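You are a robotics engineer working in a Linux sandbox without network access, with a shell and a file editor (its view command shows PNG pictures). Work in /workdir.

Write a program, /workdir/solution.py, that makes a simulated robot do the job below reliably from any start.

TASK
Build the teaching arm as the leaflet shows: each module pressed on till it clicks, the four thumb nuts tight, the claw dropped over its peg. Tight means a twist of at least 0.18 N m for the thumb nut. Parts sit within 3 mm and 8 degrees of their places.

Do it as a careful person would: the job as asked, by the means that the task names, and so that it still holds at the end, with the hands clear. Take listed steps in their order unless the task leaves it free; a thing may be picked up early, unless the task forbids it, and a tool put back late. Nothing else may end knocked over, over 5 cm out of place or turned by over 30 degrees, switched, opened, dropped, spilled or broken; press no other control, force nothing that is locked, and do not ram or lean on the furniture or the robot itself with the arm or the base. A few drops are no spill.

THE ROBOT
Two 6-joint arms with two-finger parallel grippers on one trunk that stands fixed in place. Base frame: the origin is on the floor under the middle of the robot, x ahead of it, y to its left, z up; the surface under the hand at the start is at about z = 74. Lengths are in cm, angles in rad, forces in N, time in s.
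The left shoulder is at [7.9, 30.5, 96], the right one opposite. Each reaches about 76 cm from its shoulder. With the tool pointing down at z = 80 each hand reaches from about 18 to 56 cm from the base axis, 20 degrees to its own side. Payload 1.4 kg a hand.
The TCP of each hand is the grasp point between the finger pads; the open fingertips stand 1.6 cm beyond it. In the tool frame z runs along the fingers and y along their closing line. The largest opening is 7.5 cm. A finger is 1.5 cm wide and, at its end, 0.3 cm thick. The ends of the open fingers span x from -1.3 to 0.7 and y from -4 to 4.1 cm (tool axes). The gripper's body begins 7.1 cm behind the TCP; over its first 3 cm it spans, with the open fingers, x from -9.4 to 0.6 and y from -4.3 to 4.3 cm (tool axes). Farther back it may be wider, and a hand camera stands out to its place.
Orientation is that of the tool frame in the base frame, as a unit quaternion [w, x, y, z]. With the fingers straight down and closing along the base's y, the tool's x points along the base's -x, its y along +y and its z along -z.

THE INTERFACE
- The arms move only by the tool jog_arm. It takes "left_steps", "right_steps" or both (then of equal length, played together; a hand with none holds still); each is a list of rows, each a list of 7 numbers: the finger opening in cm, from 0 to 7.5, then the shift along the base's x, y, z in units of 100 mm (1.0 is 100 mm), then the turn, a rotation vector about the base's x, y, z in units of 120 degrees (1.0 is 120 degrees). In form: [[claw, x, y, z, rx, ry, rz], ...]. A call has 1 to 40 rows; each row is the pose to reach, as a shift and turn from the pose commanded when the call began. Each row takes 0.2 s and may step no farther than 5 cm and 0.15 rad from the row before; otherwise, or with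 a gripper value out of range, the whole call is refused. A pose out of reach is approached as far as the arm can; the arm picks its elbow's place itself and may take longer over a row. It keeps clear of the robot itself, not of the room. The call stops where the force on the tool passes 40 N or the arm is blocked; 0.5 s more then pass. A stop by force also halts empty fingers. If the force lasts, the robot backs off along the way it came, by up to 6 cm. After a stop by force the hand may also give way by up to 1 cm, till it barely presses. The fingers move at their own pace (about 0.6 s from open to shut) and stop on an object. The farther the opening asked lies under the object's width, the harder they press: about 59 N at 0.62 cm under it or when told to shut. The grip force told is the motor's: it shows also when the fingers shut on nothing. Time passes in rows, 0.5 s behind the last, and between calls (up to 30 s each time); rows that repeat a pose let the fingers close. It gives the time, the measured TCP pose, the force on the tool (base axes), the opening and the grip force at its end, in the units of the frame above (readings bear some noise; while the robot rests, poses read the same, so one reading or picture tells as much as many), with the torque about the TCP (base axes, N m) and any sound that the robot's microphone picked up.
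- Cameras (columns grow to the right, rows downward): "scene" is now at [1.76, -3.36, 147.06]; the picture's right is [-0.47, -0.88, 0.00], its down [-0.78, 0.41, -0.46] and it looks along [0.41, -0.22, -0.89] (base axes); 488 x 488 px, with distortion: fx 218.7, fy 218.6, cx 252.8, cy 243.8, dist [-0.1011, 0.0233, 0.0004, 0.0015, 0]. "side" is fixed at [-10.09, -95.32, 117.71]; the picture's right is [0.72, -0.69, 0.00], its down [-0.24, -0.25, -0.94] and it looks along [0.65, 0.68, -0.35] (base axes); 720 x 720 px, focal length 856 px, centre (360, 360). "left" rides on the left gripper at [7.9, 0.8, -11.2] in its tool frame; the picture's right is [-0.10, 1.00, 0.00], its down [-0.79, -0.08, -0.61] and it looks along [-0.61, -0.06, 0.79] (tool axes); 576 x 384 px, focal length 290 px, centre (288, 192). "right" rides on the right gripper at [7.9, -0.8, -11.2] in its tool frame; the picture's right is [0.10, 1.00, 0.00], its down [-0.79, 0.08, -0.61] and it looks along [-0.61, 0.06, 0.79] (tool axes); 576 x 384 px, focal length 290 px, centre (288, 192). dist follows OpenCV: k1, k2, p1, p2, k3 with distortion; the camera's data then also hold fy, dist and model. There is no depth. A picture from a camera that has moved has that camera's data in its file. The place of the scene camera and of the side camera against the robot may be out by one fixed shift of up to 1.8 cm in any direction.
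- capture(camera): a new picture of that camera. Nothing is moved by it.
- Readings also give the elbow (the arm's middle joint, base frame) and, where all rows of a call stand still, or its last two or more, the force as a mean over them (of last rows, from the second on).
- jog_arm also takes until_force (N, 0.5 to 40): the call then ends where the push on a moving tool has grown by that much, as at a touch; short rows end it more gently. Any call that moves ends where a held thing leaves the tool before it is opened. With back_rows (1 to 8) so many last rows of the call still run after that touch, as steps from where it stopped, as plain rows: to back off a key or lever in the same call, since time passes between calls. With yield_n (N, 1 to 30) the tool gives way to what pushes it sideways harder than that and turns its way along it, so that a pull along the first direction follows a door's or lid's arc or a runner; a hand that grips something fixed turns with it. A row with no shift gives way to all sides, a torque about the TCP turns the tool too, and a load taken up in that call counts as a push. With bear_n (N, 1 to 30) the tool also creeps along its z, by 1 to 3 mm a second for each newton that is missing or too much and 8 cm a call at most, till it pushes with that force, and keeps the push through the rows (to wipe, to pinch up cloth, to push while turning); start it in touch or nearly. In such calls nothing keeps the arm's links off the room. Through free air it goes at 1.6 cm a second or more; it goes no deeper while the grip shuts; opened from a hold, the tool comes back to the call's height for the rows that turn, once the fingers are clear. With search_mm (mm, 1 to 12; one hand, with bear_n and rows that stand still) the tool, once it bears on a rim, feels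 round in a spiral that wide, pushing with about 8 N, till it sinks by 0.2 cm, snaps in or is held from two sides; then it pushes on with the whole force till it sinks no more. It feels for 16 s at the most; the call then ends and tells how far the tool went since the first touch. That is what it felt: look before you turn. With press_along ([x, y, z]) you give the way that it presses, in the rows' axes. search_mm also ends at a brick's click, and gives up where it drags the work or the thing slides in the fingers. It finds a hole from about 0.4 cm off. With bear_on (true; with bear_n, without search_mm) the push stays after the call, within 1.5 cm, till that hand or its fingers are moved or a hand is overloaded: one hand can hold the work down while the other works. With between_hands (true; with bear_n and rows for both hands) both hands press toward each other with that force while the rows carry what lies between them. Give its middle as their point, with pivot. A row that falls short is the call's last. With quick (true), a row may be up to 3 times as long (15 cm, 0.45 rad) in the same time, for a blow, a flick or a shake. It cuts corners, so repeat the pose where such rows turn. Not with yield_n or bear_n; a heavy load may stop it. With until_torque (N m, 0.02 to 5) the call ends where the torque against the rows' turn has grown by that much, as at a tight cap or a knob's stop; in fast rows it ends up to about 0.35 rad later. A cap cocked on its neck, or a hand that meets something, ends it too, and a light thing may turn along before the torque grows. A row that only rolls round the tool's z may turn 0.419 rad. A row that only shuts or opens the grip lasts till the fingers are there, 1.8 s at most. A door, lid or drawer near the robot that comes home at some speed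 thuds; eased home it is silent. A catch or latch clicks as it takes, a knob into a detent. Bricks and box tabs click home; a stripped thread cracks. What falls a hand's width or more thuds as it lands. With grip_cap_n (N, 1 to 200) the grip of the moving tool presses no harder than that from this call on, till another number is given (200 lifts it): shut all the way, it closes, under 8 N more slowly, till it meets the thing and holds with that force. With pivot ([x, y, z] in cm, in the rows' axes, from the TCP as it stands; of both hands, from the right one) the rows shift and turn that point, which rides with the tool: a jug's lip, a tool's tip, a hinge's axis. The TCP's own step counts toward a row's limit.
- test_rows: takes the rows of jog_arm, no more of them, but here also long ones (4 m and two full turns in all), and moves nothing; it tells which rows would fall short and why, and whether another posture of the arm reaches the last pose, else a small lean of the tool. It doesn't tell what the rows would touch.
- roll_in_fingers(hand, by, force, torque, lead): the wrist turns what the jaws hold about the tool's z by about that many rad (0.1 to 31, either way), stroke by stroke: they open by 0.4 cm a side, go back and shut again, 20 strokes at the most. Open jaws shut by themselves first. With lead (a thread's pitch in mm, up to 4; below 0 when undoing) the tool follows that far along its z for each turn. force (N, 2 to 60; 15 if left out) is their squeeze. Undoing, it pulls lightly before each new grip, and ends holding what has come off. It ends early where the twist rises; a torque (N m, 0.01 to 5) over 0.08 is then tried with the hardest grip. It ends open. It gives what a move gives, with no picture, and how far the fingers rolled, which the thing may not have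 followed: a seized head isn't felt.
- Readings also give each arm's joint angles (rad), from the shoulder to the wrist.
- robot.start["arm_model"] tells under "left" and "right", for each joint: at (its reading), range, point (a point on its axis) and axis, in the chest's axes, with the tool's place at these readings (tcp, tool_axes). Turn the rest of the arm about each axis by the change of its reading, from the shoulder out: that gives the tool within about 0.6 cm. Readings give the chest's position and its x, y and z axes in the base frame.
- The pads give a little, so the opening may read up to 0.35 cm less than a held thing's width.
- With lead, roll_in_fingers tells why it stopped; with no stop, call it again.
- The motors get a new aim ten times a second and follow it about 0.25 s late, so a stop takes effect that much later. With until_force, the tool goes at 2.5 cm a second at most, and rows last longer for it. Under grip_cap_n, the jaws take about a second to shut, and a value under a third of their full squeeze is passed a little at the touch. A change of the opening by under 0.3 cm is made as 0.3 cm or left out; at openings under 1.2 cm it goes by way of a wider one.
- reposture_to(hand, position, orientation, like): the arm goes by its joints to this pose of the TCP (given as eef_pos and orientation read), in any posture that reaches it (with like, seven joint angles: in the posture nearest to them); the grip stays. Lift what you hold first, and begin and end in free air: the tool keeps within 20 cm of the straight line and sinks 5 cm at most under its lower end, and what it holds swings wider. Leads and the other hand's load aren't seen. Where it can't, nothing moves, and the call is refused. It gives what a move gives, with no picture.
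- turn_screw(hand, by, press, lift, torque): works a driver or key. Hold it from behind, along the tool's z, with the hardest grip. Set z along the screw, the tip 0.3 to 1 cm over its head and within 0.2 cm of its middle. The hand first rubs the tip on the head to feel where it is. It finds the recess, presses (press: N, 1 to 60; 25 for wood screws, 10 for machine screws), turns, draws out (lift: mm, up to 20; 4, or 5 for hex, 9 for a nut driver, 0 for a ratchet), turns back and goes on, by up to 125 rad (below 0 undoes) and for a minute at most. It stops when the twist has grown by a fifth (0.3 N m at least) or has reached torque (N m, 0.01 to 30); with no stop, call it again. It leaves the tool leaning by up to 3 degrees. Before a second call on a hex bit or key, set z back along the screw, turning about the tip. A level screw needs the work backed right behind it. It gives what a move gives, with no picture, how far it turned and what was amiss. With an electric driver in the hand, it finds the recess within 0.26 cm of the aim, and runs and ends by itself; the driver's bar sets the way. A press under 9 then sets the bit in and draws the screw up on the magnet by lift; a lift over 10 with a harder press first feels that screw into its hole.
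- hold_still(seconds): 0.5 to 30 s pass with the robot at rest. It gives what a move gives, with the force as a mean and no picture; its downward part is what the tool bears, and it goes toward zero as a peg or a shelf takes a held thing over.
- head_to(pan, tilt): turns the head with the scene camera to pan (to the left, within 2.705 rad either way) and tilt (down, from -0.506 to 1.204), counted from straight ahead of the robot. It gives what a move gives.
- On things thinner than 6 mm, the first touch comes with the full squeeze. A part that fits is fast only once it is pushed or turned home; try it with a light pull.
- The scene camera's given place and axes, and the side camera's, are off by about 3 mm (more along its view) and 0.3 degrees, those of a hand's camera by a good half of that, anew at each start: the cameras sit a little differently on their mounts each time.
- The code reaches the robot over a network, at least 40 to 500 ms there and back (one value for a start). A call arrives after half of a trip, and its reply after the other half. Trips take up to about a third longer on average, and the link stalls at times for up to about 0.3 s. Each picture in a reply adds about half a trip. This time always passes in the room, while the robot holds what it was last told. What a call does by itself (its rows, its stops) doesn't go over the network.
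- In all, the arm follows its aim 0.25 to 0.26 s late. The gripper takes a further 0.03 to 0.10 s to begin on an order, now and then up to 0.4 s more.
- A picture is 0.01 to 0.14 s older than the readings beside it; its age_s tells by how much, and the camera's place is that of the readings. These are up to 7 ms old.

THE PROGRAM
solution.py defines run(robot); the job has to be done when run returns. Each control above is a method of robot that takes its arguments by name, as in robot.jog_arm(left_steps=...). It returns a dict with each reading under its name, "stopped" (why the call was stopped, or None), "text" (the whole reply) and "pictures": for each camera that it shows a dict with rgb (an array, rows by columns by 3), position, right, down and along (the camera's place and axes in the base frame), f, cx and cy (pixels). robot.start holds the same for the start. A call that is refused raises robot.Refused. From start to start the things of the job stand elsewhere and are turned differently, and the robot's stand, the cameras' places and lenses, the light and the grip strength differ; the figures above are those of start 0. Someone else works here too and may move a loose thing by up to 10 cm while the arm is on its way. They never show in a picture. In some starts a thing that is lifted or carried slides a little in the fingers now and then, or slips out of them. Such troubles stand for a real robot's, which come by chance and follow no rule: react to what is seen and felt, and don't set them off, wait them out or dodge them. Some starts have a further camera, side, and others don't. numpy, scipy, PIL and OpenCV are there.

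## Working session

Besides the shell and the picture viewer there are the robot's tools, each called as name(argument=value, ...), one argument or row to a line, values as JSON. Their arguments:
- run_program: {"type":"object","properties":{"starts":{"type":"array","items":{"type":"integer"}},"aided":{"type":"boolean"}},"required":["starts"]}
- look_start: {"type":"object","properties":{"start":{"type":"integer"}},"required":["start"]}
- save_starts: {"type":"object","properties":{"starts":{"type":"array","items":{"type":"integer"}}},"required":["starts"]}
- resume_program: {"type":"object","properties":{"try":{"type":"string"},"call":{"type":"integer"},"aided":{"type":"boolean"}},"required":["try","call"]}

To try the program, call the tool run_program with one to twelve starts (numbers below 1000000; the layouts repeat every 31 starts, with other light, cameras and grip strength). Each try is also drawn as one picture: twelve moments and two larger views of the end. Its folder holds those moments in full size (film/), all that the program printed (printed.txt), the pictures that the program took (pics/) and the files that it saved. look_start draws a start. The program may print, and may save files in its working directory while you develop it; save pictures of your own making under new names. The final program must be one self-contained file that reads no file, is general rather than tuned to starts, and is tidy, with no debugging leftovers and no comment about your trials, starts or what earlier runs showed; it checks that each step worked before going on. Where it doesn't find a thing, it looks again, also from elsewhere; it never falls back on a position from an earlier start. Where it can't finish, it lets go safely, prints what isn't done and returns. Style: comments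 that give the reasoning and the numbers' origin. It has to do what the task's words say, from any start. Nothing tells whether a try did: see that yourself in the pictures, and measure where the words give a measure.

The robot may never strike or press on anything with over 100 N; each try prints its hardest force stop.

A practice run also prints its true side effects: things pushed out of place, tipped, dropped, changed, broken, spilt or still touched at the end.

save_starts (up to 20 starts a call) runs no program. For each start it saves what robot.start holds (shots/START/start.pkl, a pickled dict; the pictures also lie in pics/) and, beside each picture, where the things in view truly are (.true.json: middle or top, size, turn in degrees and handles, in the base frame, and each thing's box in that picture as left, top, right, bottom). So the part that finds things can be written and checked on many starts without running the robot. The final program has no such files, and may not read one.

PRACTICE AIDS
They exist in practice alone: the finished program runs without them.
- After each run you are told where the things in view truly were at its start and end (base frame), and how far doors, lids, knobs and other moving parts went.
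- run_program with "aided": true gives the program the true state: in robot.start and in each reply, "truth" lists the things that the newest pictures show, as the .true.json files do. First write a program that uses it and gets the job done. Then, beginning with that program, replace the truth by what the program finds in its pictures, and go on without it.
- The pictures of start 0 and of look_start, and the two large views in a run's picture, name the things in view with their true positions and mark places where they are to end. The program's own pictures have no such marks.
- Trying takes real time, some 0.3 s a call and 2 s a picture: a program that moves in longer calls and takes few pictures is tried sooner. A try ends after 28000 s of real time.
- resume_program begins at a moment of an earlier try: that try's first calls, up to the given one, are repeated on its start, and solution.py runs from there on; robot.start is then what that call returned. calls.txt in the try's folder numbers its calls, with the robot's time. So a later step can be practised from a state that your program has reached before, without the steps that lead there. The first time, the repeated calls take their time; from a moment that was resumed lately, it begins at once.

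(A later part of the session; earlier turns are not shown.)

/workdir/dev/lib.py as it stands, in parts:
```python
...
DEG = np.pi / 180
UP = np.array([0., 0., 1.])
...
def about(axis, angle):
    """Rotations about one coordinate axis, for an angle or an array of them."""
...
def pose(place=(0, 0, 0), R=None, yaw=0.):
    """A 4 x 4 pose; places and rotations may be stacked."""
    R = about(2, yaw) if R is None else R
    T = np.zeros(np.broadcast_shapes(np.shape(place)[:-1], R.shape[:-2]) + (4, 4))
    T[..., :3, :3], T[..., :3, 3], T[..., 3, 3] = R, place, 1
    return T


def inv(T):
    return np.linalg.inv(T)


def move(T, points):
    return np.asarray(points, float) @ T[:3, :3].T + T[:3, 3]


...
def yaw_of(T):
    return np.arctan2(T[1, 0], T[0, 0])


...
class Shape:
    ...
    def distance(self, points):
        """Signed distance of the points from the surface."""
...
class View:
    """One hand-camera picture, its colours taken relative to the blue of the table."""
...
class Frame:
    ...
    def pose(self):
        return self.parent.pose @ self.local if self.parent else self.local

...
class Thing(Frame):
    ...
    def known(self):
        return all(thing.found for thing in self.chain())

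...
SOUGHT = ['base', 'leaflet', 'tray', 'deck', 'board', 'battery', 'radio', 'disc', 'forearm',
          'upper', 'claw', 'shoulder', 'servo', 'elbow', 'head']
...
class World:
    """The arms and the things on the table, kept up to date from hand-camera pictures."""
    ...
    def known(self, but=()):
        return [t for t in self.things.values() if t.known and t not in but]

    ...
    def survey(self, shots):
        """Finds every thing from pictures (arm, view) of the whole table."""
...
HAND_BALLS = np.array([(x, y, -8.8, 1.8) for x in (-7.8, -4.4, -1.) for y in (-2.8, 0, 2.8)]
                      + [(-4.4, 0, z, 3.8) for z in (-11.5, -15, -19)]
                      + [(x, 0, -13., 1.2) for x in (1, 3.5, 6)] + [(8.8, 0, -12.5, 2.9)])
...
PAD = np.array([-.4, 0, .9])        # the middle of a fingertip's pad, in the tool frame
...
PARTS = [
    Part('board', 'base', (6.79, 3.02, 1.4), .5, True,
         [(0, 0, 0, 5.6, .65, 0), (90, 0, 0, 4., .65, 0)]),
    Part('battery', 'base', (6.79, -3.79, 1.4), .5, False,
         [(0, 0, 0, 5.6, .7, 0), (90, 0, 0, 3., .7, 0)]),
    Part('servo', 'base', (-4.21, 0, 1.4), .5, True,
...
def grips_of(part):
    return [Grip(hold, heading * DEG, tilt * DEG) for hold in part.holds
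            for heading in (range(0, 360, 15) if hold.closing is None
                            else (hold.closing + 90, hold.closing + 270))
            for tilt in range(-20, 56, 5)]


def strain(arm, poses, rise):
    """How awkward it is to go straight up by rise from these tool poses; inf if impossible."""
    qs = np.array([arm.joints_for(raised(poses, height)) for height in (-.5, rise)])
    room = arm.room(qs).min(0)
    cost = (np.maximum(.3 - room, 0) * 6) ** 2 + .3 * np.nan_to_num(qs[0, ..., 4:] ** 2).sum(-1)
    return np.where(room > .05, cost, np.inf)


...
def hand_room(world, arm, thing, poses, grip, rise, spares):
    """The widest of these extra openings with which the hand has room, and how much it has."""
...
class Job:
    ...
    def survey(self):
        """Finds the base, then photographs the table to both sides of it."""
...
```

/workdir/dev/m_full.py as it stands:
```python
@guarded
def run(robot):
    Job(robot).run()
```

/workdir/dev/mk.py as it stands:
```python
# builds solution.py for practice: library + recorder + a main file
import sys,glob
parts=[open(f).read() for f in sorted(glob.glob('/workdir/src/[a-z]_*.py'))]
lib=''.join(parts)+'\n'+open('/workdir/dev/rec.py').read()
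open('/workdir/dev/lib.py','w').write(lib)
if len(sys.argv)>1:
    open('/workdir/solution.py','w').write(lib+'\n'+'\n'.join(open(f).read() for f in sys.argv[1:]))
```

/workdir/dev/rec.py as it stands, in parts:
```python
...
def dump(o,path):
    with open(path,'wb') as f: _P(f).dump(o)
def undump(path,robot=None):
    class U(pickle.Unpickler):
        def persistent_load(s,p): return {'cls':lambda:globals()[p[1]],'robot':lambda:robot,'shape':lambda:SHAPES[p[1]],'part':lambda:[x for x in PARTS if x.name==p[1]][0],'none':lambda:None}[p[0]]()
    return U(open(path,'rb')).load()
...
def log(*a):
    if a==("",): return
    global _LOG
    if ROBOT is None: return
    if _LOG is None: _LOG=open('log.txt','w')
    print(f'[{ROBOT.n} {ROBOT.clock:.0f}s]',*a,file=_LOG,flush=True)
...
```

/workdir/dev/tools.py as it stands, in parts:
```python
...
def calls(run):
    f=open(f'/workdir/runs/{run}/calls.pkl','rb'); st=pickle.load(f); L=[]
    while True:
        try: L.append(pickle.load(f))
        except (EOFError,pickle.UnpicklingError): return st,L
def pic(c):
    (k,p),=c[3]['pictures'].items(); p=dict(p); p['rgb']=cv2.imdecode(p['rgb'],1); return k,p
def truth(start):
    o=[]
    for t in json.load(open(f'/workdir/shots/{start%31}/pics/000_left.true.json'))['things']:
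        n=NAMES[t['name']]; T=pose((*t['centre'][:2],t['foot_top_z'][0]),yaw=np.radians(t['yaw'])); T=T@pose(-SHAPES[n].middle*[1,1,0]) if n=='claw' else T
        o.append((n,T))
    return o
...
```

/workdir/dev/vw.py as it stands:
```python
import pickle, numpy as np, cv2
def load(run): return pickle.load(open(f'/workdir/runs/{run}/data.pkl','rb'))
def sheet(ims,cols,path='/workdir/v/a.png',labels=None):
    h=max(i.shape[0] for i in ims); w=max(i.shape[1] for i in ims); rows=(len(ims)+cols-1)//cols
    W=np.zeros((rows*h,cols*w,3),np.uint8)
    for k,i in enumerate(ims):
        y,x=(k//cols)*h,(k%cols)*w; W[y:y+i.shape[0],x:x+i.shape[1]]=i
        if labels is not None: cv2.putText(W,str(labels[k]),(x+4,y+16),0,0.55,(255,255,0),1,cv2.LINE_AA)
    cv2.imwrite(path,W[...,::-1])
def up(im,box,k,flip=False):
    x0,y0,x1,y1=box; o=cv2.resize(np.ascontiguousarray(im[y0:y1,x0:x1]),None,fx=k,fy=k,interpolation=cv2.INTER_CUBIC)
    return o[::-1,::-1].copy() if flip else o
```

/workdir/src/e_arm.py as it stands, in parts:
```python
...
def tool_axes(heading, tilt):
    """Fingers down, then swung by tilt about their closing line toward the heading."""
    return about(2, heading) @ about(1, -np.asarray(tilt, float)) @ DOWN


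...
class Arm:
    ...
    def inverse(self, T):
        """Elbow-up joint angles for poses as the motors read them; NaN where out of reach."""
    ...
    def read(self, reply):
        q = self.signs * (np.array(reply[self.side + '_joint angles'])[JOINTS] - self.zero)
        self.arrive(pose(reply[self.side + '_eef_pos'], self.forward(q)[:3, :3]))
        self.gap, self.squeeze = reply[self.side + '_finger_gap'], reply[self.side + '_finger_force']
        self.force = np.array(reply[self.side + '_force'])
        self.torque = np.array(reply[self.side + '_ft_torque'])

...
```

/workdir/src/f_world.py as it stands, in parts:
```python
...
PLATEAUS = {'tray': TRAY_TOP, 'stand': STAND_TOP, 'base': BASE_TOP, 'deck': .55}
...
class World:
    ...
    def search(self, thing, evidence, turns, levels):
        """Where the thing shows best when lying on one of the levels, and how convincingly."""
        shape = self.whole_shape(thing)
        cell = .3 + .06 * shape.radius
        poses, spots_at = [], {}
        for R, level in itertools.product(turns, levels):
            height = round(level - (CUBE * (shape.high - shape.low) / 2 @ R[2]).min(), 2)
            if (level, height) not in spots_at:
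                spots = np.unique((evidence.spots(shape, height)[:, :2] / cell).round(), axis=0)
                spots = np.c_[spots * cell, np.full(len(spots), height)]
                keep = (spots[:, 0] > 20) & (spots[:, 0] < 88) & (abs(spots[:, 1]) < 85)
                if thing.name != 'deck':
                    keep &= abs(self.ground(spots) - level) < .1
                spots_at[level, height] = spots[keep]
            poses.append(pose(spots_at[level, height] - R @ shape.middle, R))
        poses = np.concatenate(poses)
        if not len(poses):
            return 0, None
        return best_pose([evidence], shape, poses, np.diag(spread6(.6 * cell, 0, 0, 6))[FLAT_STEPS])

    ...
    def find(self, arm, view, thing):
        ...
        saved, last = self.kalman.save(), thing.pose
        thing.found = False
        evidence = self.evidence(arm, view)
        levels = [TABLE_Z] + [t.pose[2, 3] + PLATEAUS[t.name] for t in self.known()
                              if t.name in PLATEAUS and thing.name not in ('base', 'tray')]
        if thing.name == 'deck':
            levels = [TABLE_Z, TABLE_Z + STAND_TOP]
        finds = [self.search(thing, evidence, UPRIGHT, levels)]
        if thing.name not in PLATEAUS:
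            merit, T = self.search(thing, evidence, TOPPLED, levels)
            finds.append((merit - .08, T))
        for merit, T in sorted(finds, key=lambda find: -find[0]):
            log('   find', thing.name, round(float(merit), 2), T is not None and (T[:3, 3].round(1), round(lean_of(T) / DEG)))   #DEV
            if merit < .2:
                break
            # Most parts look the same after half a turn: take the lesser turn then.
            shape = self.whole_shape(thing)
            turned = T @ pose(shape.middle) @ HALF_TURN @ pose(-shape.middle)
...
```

```bash
cd /workdir/dev; cat > t_x.py <<'E'
from tools import *
import lib
class NS:
    def __init__(s,d): s.__dict__.update(d)
lib.log=lambda *a: print(*a)
def sn(w,a,v,s): print('look',a.side,' '.join(f'{t.name}:{x:.2f}' for t,x in s.items()))
lib.snap=sn
s=int(sys.argv[1])
st,L=calls(f'008_start{s}')
R=NS(dict(start=st))
W=World(R); A={a.side:a for a in W.arms}; shots=[]
for c in L:
    if c[1]=='capture':
        h,p=pic(c); v=View(p,A[h].table_tint); shots.append((A[h],v))
W.survey(shots)
for n in SOUGHT: print(n,W[n].pose[:3,3],round(yaw_of(W[n].pose)/DEG),W[n].found)
print([(n,T[:3,3]) for n,T in truth(s)])
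E
python t_x.py 1 | cut -c1-250
```

```text
base merits right [ 0.42 -0.05  0.8   0.64  0.92  0.93]
look right base:0.77
look right base:0.79
look right base:0.77
look right base:0.79
look right base:0.74
look right base:0.66
base merits left [-0.27 -0.48  0.37  0.15  0.08]
look left base:0.18
look left base:0.11
look left base:0.21
look left 
look left 
look right base:0.74 board:0.76 battery:0.77 radio:0.75 claw:0.04
look right base:0.65 board:0.76 battery:0.81 claw:0.06 elbow:0.31
look right base:0.75 deck:0.17 board:0.73 battery:0.78 disc:0.34 forearm:0.18 upper:0.07 claw:0.08 shoulder:0.01 servo:0.19 elbow:0.45 head:0.03
look right base:0.77 tray:0.27 board:0.71 battery:0.80 radio:0.76 upper:0.05 claw:0.08 shoulder:0.04 spacer 1:0.18 nut 1:0.05
look right base:0.79 tray:0.79 board:0.72 battery:0.67 shoulder:0.07 servo:0.29 nut 2:0.71 nut 3:0.81 nut 4:0.78
look right base:0.76 tray:0.70 deck:0.40 board:0.75 disc:0.12 forearm:0.23 claw:0.08 shoulder:0.03 elbow:0.38 head:0.01 spacer 1:0.75 spacer 2:0.70 spacer 3:0.72 spacer 4:0.57 nut 1:0.81 nut 2:0.83 nut 3:0.82
look left tray:0.43 deck:0.71 forearm:0.12 upper:0.13 servo:0.14 head:0.11 spacer 1:0.01 spacer 2:0.26 spacer 3:0.36 spacer 4:0.82 nut 2:0.37 nut 3:0.37 nut 4:0.34 nut 1:0.01
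look left tray:0.25 deck:0.38 disc:0.02 forearm:0.04 upper:0.16 servo:0.36 head:0.08 spacer 1:0.08 spacer 2:0.09 spacer 3:0.14 spacer 4:0.26 nut 2:0.16 nut 3:0.16 nut 4:0.13
look left base:0.20 tray:0.11 deck:0.63 disc:0.09 forearm:0.04 upper:0.18 claw:0.39 shoulder:0.11 servo:0.16 head:0.20 spacer 1:0.06 spacer 2:0.27 spacer 3:0.18 spacer 4:0.12
look left base:0.15 tray:0.27 deck:0.67 forearm:0.02 upper:0.16 claw:0.37 shoulder:0.25 servo:0.16 spacer 1:0.02 spacer 2:0.27 spacer 3:0.81 spacer 4:0.30 nut 1:0.01 nut 2:0.31 nut 3:0.28 nut 4:0.29
look left base:0.10 tray:0.22 deck:0.54 board:0.02 battery:0.04 disc:0.16 upper:0.31 claw:0.33 shoulder:0.21 elbow:0.03 spacer 1:0.06 spacer 2:0.41 spacer 3:0.24 spacer 4:0.15 nut 1:0.01 nut 2:0.81 nut 3:0.34
survey {'base': (0, 0.79), 'leaflet': (1.0, 0.0), 'tray': (0.71, 0.79), 'deck': (0.97, 0.71), 'board': (0.45, 0.76), 'battery': (0.94, 0.81), 'radio': (0.47, 0.76), 'disc': (0.93, 0.34), 'forearm': (0.78, 0.23), 'upper': (0.53, 0.31), 'claw': (0.91, 
base [ 52.14 -14.29  74.  ] -83 True
leaflet [85.55 -7.4  74.  ] -17 True
tray [50.13 20.48 74.  ] -98 True
deck [75.79 17.05 75.41] -113 True
board [ 49.05 -34.43  73.99] -90 True
battery [ 43.72 -33.26  74.  ] -87 True
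radio [ 40.12 -48.09  74.  ] -70 True
disc [78.03 -0.48 74.  ] -132 False
forearm [70.54  8.57 74.  ] -36 False
upper [68.68 16.17 74.  ] -92 False
claw [ 62.18 -12.84  74.  ] -87 False
shoulder [52.14 -0.16 74.  ] -25 False
servo [67.21  9.35 74.  ] -65 False
elbow [ 58.18 -40.18  74.  ] -70 False
head [80.51  5.15 74.  ] -57 False
[('base', array([ 51.8, -12.6,  74. ])), ('battery', array([ 44.2, -31.9,  74. ])), ('spacer', array([51.6, 29. , 74.8])), ('spacer', array([51.1, 24.1, 74.8])), ('spacer', array([50.6, 19.1, 74.8])), ('spacer', array([50.2, 14.1, 74.8])), ('deck', a
```

```bash
cd /workdir/src; python - <<'E'
s=open('f_world.py').read()
s=s.replace("""                if thing.name != 'deck':
                    keep &=""","""                if thing.name not in PLATEAUS:
                    keep &=""")
open('f_world.py','w').write(s)
E
cd ../dev; python mk.py m_full.py; (python t_off.py 1 11 17 > /tmp/o1 2>&1 &) ; python t_off.py 29 2 21 2>&1 | tail -30; sleep 5; cat /tmp/o1
```

```text
start 29 time 7.6 []
board:r10/0.3(0.1s); battery:r10/0.4(0.1s); servo:l20/0.2(0.0s); radio:r10/0.1(0.0s); spacer 1:l20/0.1(0.1s); spacer 2:l30/0.4(0.1s); spacer 3:l10/0.0(0.1s); spacer 4:l20/0.1(0.1s); deck:l25/0.7(0.0s); nut 1:l20/0.2 l t35 sw150(0.5s); nut 2:l35/0.6 r t15 sw155(0.5s); nut 3:l10/0.1 l t5 sw200(0.8s); nut 4:l20/0.1 r t5 sw200(0.7s); disc:r15/0.5(0.2s); shoulder:r20/0.2(0.0s); upper:r20/0.2(0.0s); elbow:l30/0.5(0.0s); forearm:r35/1.1(0.0s); head:NONE so NONE(0.1s); claw:r30/1.0(0.0s)
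start 2 time 6.8 []
board:r30/0.7(0.0s); battery:r15/0.4(0.0s); servo:l15/0.2(0.0s); radio:r30/0.5(0.0s); spacer 1:l20/0.1(0.1s); spacer 2:l30/0.3(0.1s); spacer 3:l10/0.0(0.1s); spacer 4:l15/0.0(0.1s); deck:l15/0.5(0.0s); nut 1:l20/0.2 l t30 sw140(0.3s); nut 2:l30/0.4 l t40 sw120(0.3s); nut 3:l10/0.1 l t5 sw200(0.5s); nut 4:l15/0.1 l t10 sw200(0.6s); disc:l20/0.5(0.2s); shoulder:r45/1.7 so 0.2(0.2s); upper:r45/1.6(0.0s); elbow:l40/1.5(0.0s); forearm:NONE so 1.1(0.2s); head:l35/1.0(0.0s); claw:r45/1.5(0.0s)
start 21 time 6.5 []
board:r15/0.6(0.0s); battery:l20/0.6(0.1s); servo:l20/0.1(0.0s); radio:r10/0.1(0.0s); spacer 1:l25/0.2(0.1s); spacer 2:l30/0.4(0.1s); spacer 3:l10/0.0(0.1s); spacer 4:l20/0.1(0.1s); deck:l25/0.6(0.0s); nut 1:l25/0.3 l t35 sw130(0.4s); nut 2:l35/0.6 r t35 sw130(0.4s); nut 3:l10/0.1 l t5 sw200(0.6s); nut 4:l15/0.1 r t10 sw200(0.7s); disc:r25/0.6(0.1s); shoulder:r35/0.8(0.0s); upper:r40/1.0(0.0s); elbow:l30/0.3(0.0s); forearm:r50/2.1 so 1.1(0.3s); head:l45/1.4(0.0s); claw:r50/1.9 so 1.2(0.1s)
start 1 time 6.9 []
board:r10/0.3(0.0s); battery:r10/0.3(0.1s); servo:l40/1.4(0.0s); radio:r10/0.0(0.0s); spacer 1:l30/0.3(0.1s); spacer 2:r45/1.0(0.1s); spacer 3:l20/0.1(0.1s); spacer 4:l35/0.5(0.1s); deck:NONE so NONE(1.3s); nut 1:r30/0.4 r t25 sw140(0.6s); nut 2:r40/0.8 r t10 sw200(0.7s); nut 3:l20/0.2 r t5 sw200(0.7s); nut 4:l40/0.8 r t5 sw200(0.6s); disc:r20/0.5(0.2s); shoulder:r15/0.2(0.0s); upper:r25/0.2(0.0s); elbow:NONE so 0.2(0.2s); forearm:r30/0.8(0.0s); head:NONE so 0.9(0.1s); claw:r40/1.1(0.0s)
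start 11 time 7.5 ['disc', 'forearm', 'servo', 'head']
board:r10/0.3(0.0s); battery:r10/0.6(0.1s); servo:r5/0.5(0.0s); radio:r30/0.7(0.0s); spacer 1:r25/0.3(0.1s); spacer 2:r30/0.3(0.1s); spacer 3:r35/0.5(0.1s); spacer 4:r40/0.8(0.1s); deck:r25/0.7(0.0s); nut 1:r15/0.1 r t5 sw200(0.5s); nut 2:r20/0.1 r t5 sw200(0.5s); nut 3:r25/0.2 r t5 sw200(0.5s); nut 4:r30/0.4 r t5 sw200(0.5s); disc:NONE so NONE(0.1s); shoulder:r15/0.2(0.0s); upper:r30/0.4(0.0s); elbow:r15/0.1(0.0s); forearm:NONE so 0.6(0.2s); head:NONE so NONE(0.0s); claw:r40/1.3(0.0s)
start 17 time 6.4 []
board:r25/0.5(0.0s); battery:r10/0.3(0.1s); servo:r30/0.6(0.0s); radio:r25/0.3(0.0s); spacer 1:l30/0.3(0.1s); spacer 2:l40/0.7(0.1s); spacer 3:l20/0.1(0.1s); spacer 4:l30/0.3(0.1s); deck:l20/0.6(0.0s); nut 1:l30/0.5 l t45 sw120(0.3s); nut 2:l45/1.0 r t45 sw120(0.3s); nut 3:l20/0.1 l t15 sw160(0.5s); nut 4:l30/0.4 r t15 sw155(0.5s); disc:r30/0.6(0.1s); shoulder:r40/1.7 so 0.8(0.5s); upper:r35/0.6(0.0s); elbow:NONE so NONE(0.3s); forearm:r45/1.5(0.0s); head:NONE so NONE(0.0s); claw:r35/1.0(0.0s)
```

```bash
cd /workdir/dev; cat > t_y.py <<'E'
from tools import *
class NS:
    def __init__(s,d): s.__dict__.update(d)
def world(s):
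    p=f'/workdir/dev/W{s}.pkl'
    if os.path.exists(p): return undump(p)
    st,L=calls(f'008_start{s}')
    W=World(NS(dict(start=st))); A={a.side:a for a in W.arms}; shots=[]
    for c in L:
        if c[1]=='capture':
            h,pp=pic(c); v=View(pp,A[h].table_tint); shots.append((A[h],v))
    W.survey(shots)
    for a in W.arms: a.robot=None
    dump(W,p); return W
if __name__=='__main__':
  for a in sys.argv[1:]:
    s,n=a.split(':'); W=world(int(s)); part=[p for p in PARTS if p.name==n][0]; t=W[n]
    print(a,t.pose[:3,3],round(yaw_of(t.pose)/DEG),'near',[(o.name,round(float(o.shape.distance(move(inv(o.pose),[t.pose[:3,3]+UP]))[0]),1)) for o in W.known([t]) if o.shape.distance(move(inv(o.pose),[t.pose[:3,3]+UP]))[0]<9], 'leaflet',W['leaflet'].pose[:2,3],round(yaw_of(W['leaflet'].pose)/DEG))
    G=grips_of(part); P=np.array([g.pose for g in G])
    for arm in W.arms:
        c=strain(arm,t.pose@P,3.5)
        print(' ',arm.side,'dist',round(float(np.linalg.norm((t.pose[:3,3]-arm.foot)[:2])),1),[(round(G[k].heading/DEG),round(G[k].tilt/DEG),G[k].hold.y,round(float(c[k]),1),round(float(hand_room(W,arm,t,[t.pose@P[k]],G[k],3.5,(2.4,1.6,1.1))[1]),2)) for k in np.argsort(c)[:10] if np.isfinite(c[k])])
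E
python t_y.py 1:deck 29:head 17:elbow 17:head
```

```text
1:deck [72.78 10.21 75.39] -120 near [('stand', 2.1)] leaflet [ 74.1  -18.79] -5
  right dist 77.9 []
  left dist 69.6 [(90, 45, -3.8, 0.0, -1.67), (90, 50, -3.8, 0.0, -2.7), (90, 55, -3.8, 0.0, -3.4), (90, 55, -3.8, 0.1, -2.72), (90, 50, -3.8, 0.1, -2.29), (90, 40, -3.8, 0.5, -0.45)]
29:head [78.31 21.01 74.01] -75 near [('leaflet', 2.3)] leaflet [71.31 -2.21] 1
  right dist 88.5 []
  left dist 72.9 []
17:elbow [71.76 34.27 74.  ] -127 near [('head', 7.3)] leaflet [74.05 -2.02] -7
  right dist 92.0 []
  left dist 65.9 [(90, 55, 0, 0.4, -1.89)]
17:head [76.61 26.77 74.01] -120 near [('leaflet', 8.1), ('elbow', 7.6)] leaflet [74.05 -2.02] -7
  right dist 90.6 []
  left dist 70.7 []
```

```bash
cd /workdir/dev; cat > t_z.py <<'E'
from t_y import *
W=world(29); a=W.arms[1]; print(a.links,abs(a.links),a.foot,a.grip_offset,np.degrees(a.limits)); a.errors*=0; a.tool.local=np.eye(4)
for roll in (0,90,180):
  o=[]
  for tilt in range(30,91,5):
    R=tool_axes(0,tilt*DEG)@about(2,roll*DEG)
    xs=np.arange(50,90,.1); T=pose(np.c_[xs,np.full(len(xs),a.foot[1]),np.full(len(xs),75.2)]-R@PAD,R)
    q=a.inverse(T); ok=np.isfinite(q).all(1)
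    low=(HAND_BALLS[:,:3]-PAD)@R[2]-HAND_BALLS[:,3]+1.2
    o.append(f'{tilt}:{xs[ok].max()-a.foot[0]:.1f}({low.min():.1f})')
  print(roll,' '.join(o))
print(open('/workdir/shots/29/pics/000_left.true.json').read()[:1500])
E
python t_z.py; ls /workdir/shots/29/pics /workdir/shots | tr '\n' ' '; cat lay.py
```

```text
[ 4.09+2.j 26.4 -0.j 24.5 -6.j  7.39-0.j] [ 4.55 26.4  25.22  7.39] [ 5.98 30.   91.92] [ 4.4  -0.01 16.63] [[-173.  -88.    2.  -88.  -88. -118.]
 [ 148.  118.  175.   88.   88.  118.]]
0 30:62.5(5.3) 35:64.5(4.0) 40:66.5(2.7) 45:68.3(1.3) 50:70.0(-0.1) 55:71.6(-1.6) 60:72.9(-3.0) 65:74.0(-4.4) 70:74.9(-5.8) 75:75.5(-7.1) 80:75.9(-8.4) 85:75.9(-9.7) 90:75.7(-10.9)
90 30:65.9(6.4) 35:67.7(5.7) 40:69.4(5.0) 45:70.9(4.3) 50:72.3(3.5) 55:73.4(2.7) 60:74.3(1.8) 65:75.0(1.0) 70:75.4(0.1) 75:75.5(-0.8) 80:75.3(-1.7) 85:74.8(-2.5) 90:74.0(-3.4)
180 30:69.5(4.1) 35:71.1(3.1) 40:72.5(2.1) 45:73.7(1.0) 50:74.6(-0.0) 55:75.3(-1.1) 60:75.8(-2.2) 65:75.9(-3.2) 70:75.8(-4.2) 75:75.3(-5.2) 80:74.6(-6.2) 85:73.5(-7.1) 90:72.1(-8.0)
{"time_s": 0.0, "things": [{"name": "arm base", "centre": [48.6, -5.5, 77.2], "size": [22.2, 13.4, 6.5], "yaw": -91.0, "tilt": 0, "foot_top_z": [74.0, 80.5], "box": [0, 196, 68, 272]}, {"name": "battery pack", "centre": [41.2, -21.8, 74.9], "size": [5.6, 3.0, 1.9], "yaw": -94.0, "tilt": 0, "foot_top_z": [74.0, 75.9]}, {"name": "spacer", "centre": [47.1, 37.6, 76.7], "size": [1.4, 1.4, 3.8], "yaw": -78.0, "tilt": 0, "foot_top_z": [74.8, 78.6], "box": [225, 207, 238, 232]}, {"name": "spacer", "centre": [48.1, 32.7, 76.7], "size": [1.4, 1.4, 3.8], "yaw": -78.0, "tilt": 0, "foot_top_z": [74.8, 78.6]}, {"name": "spacer", "centre": [49.1, 27.8, 76.7], "size": [1.4, 1.4, 3.8], "yaw": -78.0, "tilt": 0, "foot_top_z": [74.8, 78.6]}, {"name": "spacer", "centre":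 [50.2, 22.9, 76.7], "size": [1.4, 1.4, 3.8], "yaw": -78.0, "tilt": 0, "foot_top_z": [74.8, 78.6]}, {"name": "deck plate", "centre": [63.3, 13.3, 75.7], "size": [11.2, 9.4, 0.6], "yaw": -99.0, "tilt": 0, "foot_top_z": [75.4, 76.0], "box": [89, 263, 102, 273]}, {"name": "claw", "centre": [63.1, -36.4, 75.1], "size": [7.6, 5.2, 2.2], "yaw": -127.0, "tilt": 0, "foot_top_z": [74.0, 76.2]}, {"name": "control board", "centre": [33.6, -22.2, 75.2], "size": [5.6, 4.0, 2.4], "yaw": -83.0, "tilt": 0, "foot_top_z": [74.0, 76.4]}, {"name": "radio module", "centre": [36.3, -30.4, 75.0], "size": [1.4, 2.4, 2.0], "yaw": -126.0, "tilt": 0, "foot_top_z": [74.0, 76.0]}, {"name": "base servo", "centre": [50.8, 12.1, 76.6], "size": [4.0, 2.0, 5.3], 
/workdir/shots: 0 1 10 11 12 13 14 15 16 17 18 19 2 20 21 22 23 24 25 26 27 28 29 3 30 4 5 6 7 8 9  /workdir/shots/29/pics: 000_left.json 000_left.png 000_left.true.json 000_right.json 000_right.png 000_right.true.json 000_scene.json 000_scene.png 000_scene.true.json 000_side.json 000_side.png 000_side.true.json from tools import *
P={}
for f in glob.glob('sv*.pkl'):
    w,_=pickle.load(open(f,'rb')); B=w['base'].pose
    if f=='sv11.pkl': continue
    for t in w.known():
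        if t.name in SOUGHT: P.setdefault(t.name,[]).append(np.r_[t.pose[:2,3],t.pose[:2,3]-B[:2,3],move(inv(B),t.pose[:3,3])[:2]])
for k,v in P.items(): v=np.array(v); print(k,len(v),v.min(0).round(0),v.max(0).round(0))
print(w.arms[0].limits/DEG)
for s in (0,11):
    print(s,[(n,T[:2,3].round(0).tolist()) for n,T in truth(s) if n not in('nut',)])
```

```bash
cd /workdir/dev; cat > m_sv.py <<'E'
@guarded
def run(robot):
    job=Job(robot); job.survey(); dump(job,'job.pkl'); log('END')
E
python mk.py m_sv.py
```

```text
(no output)
```

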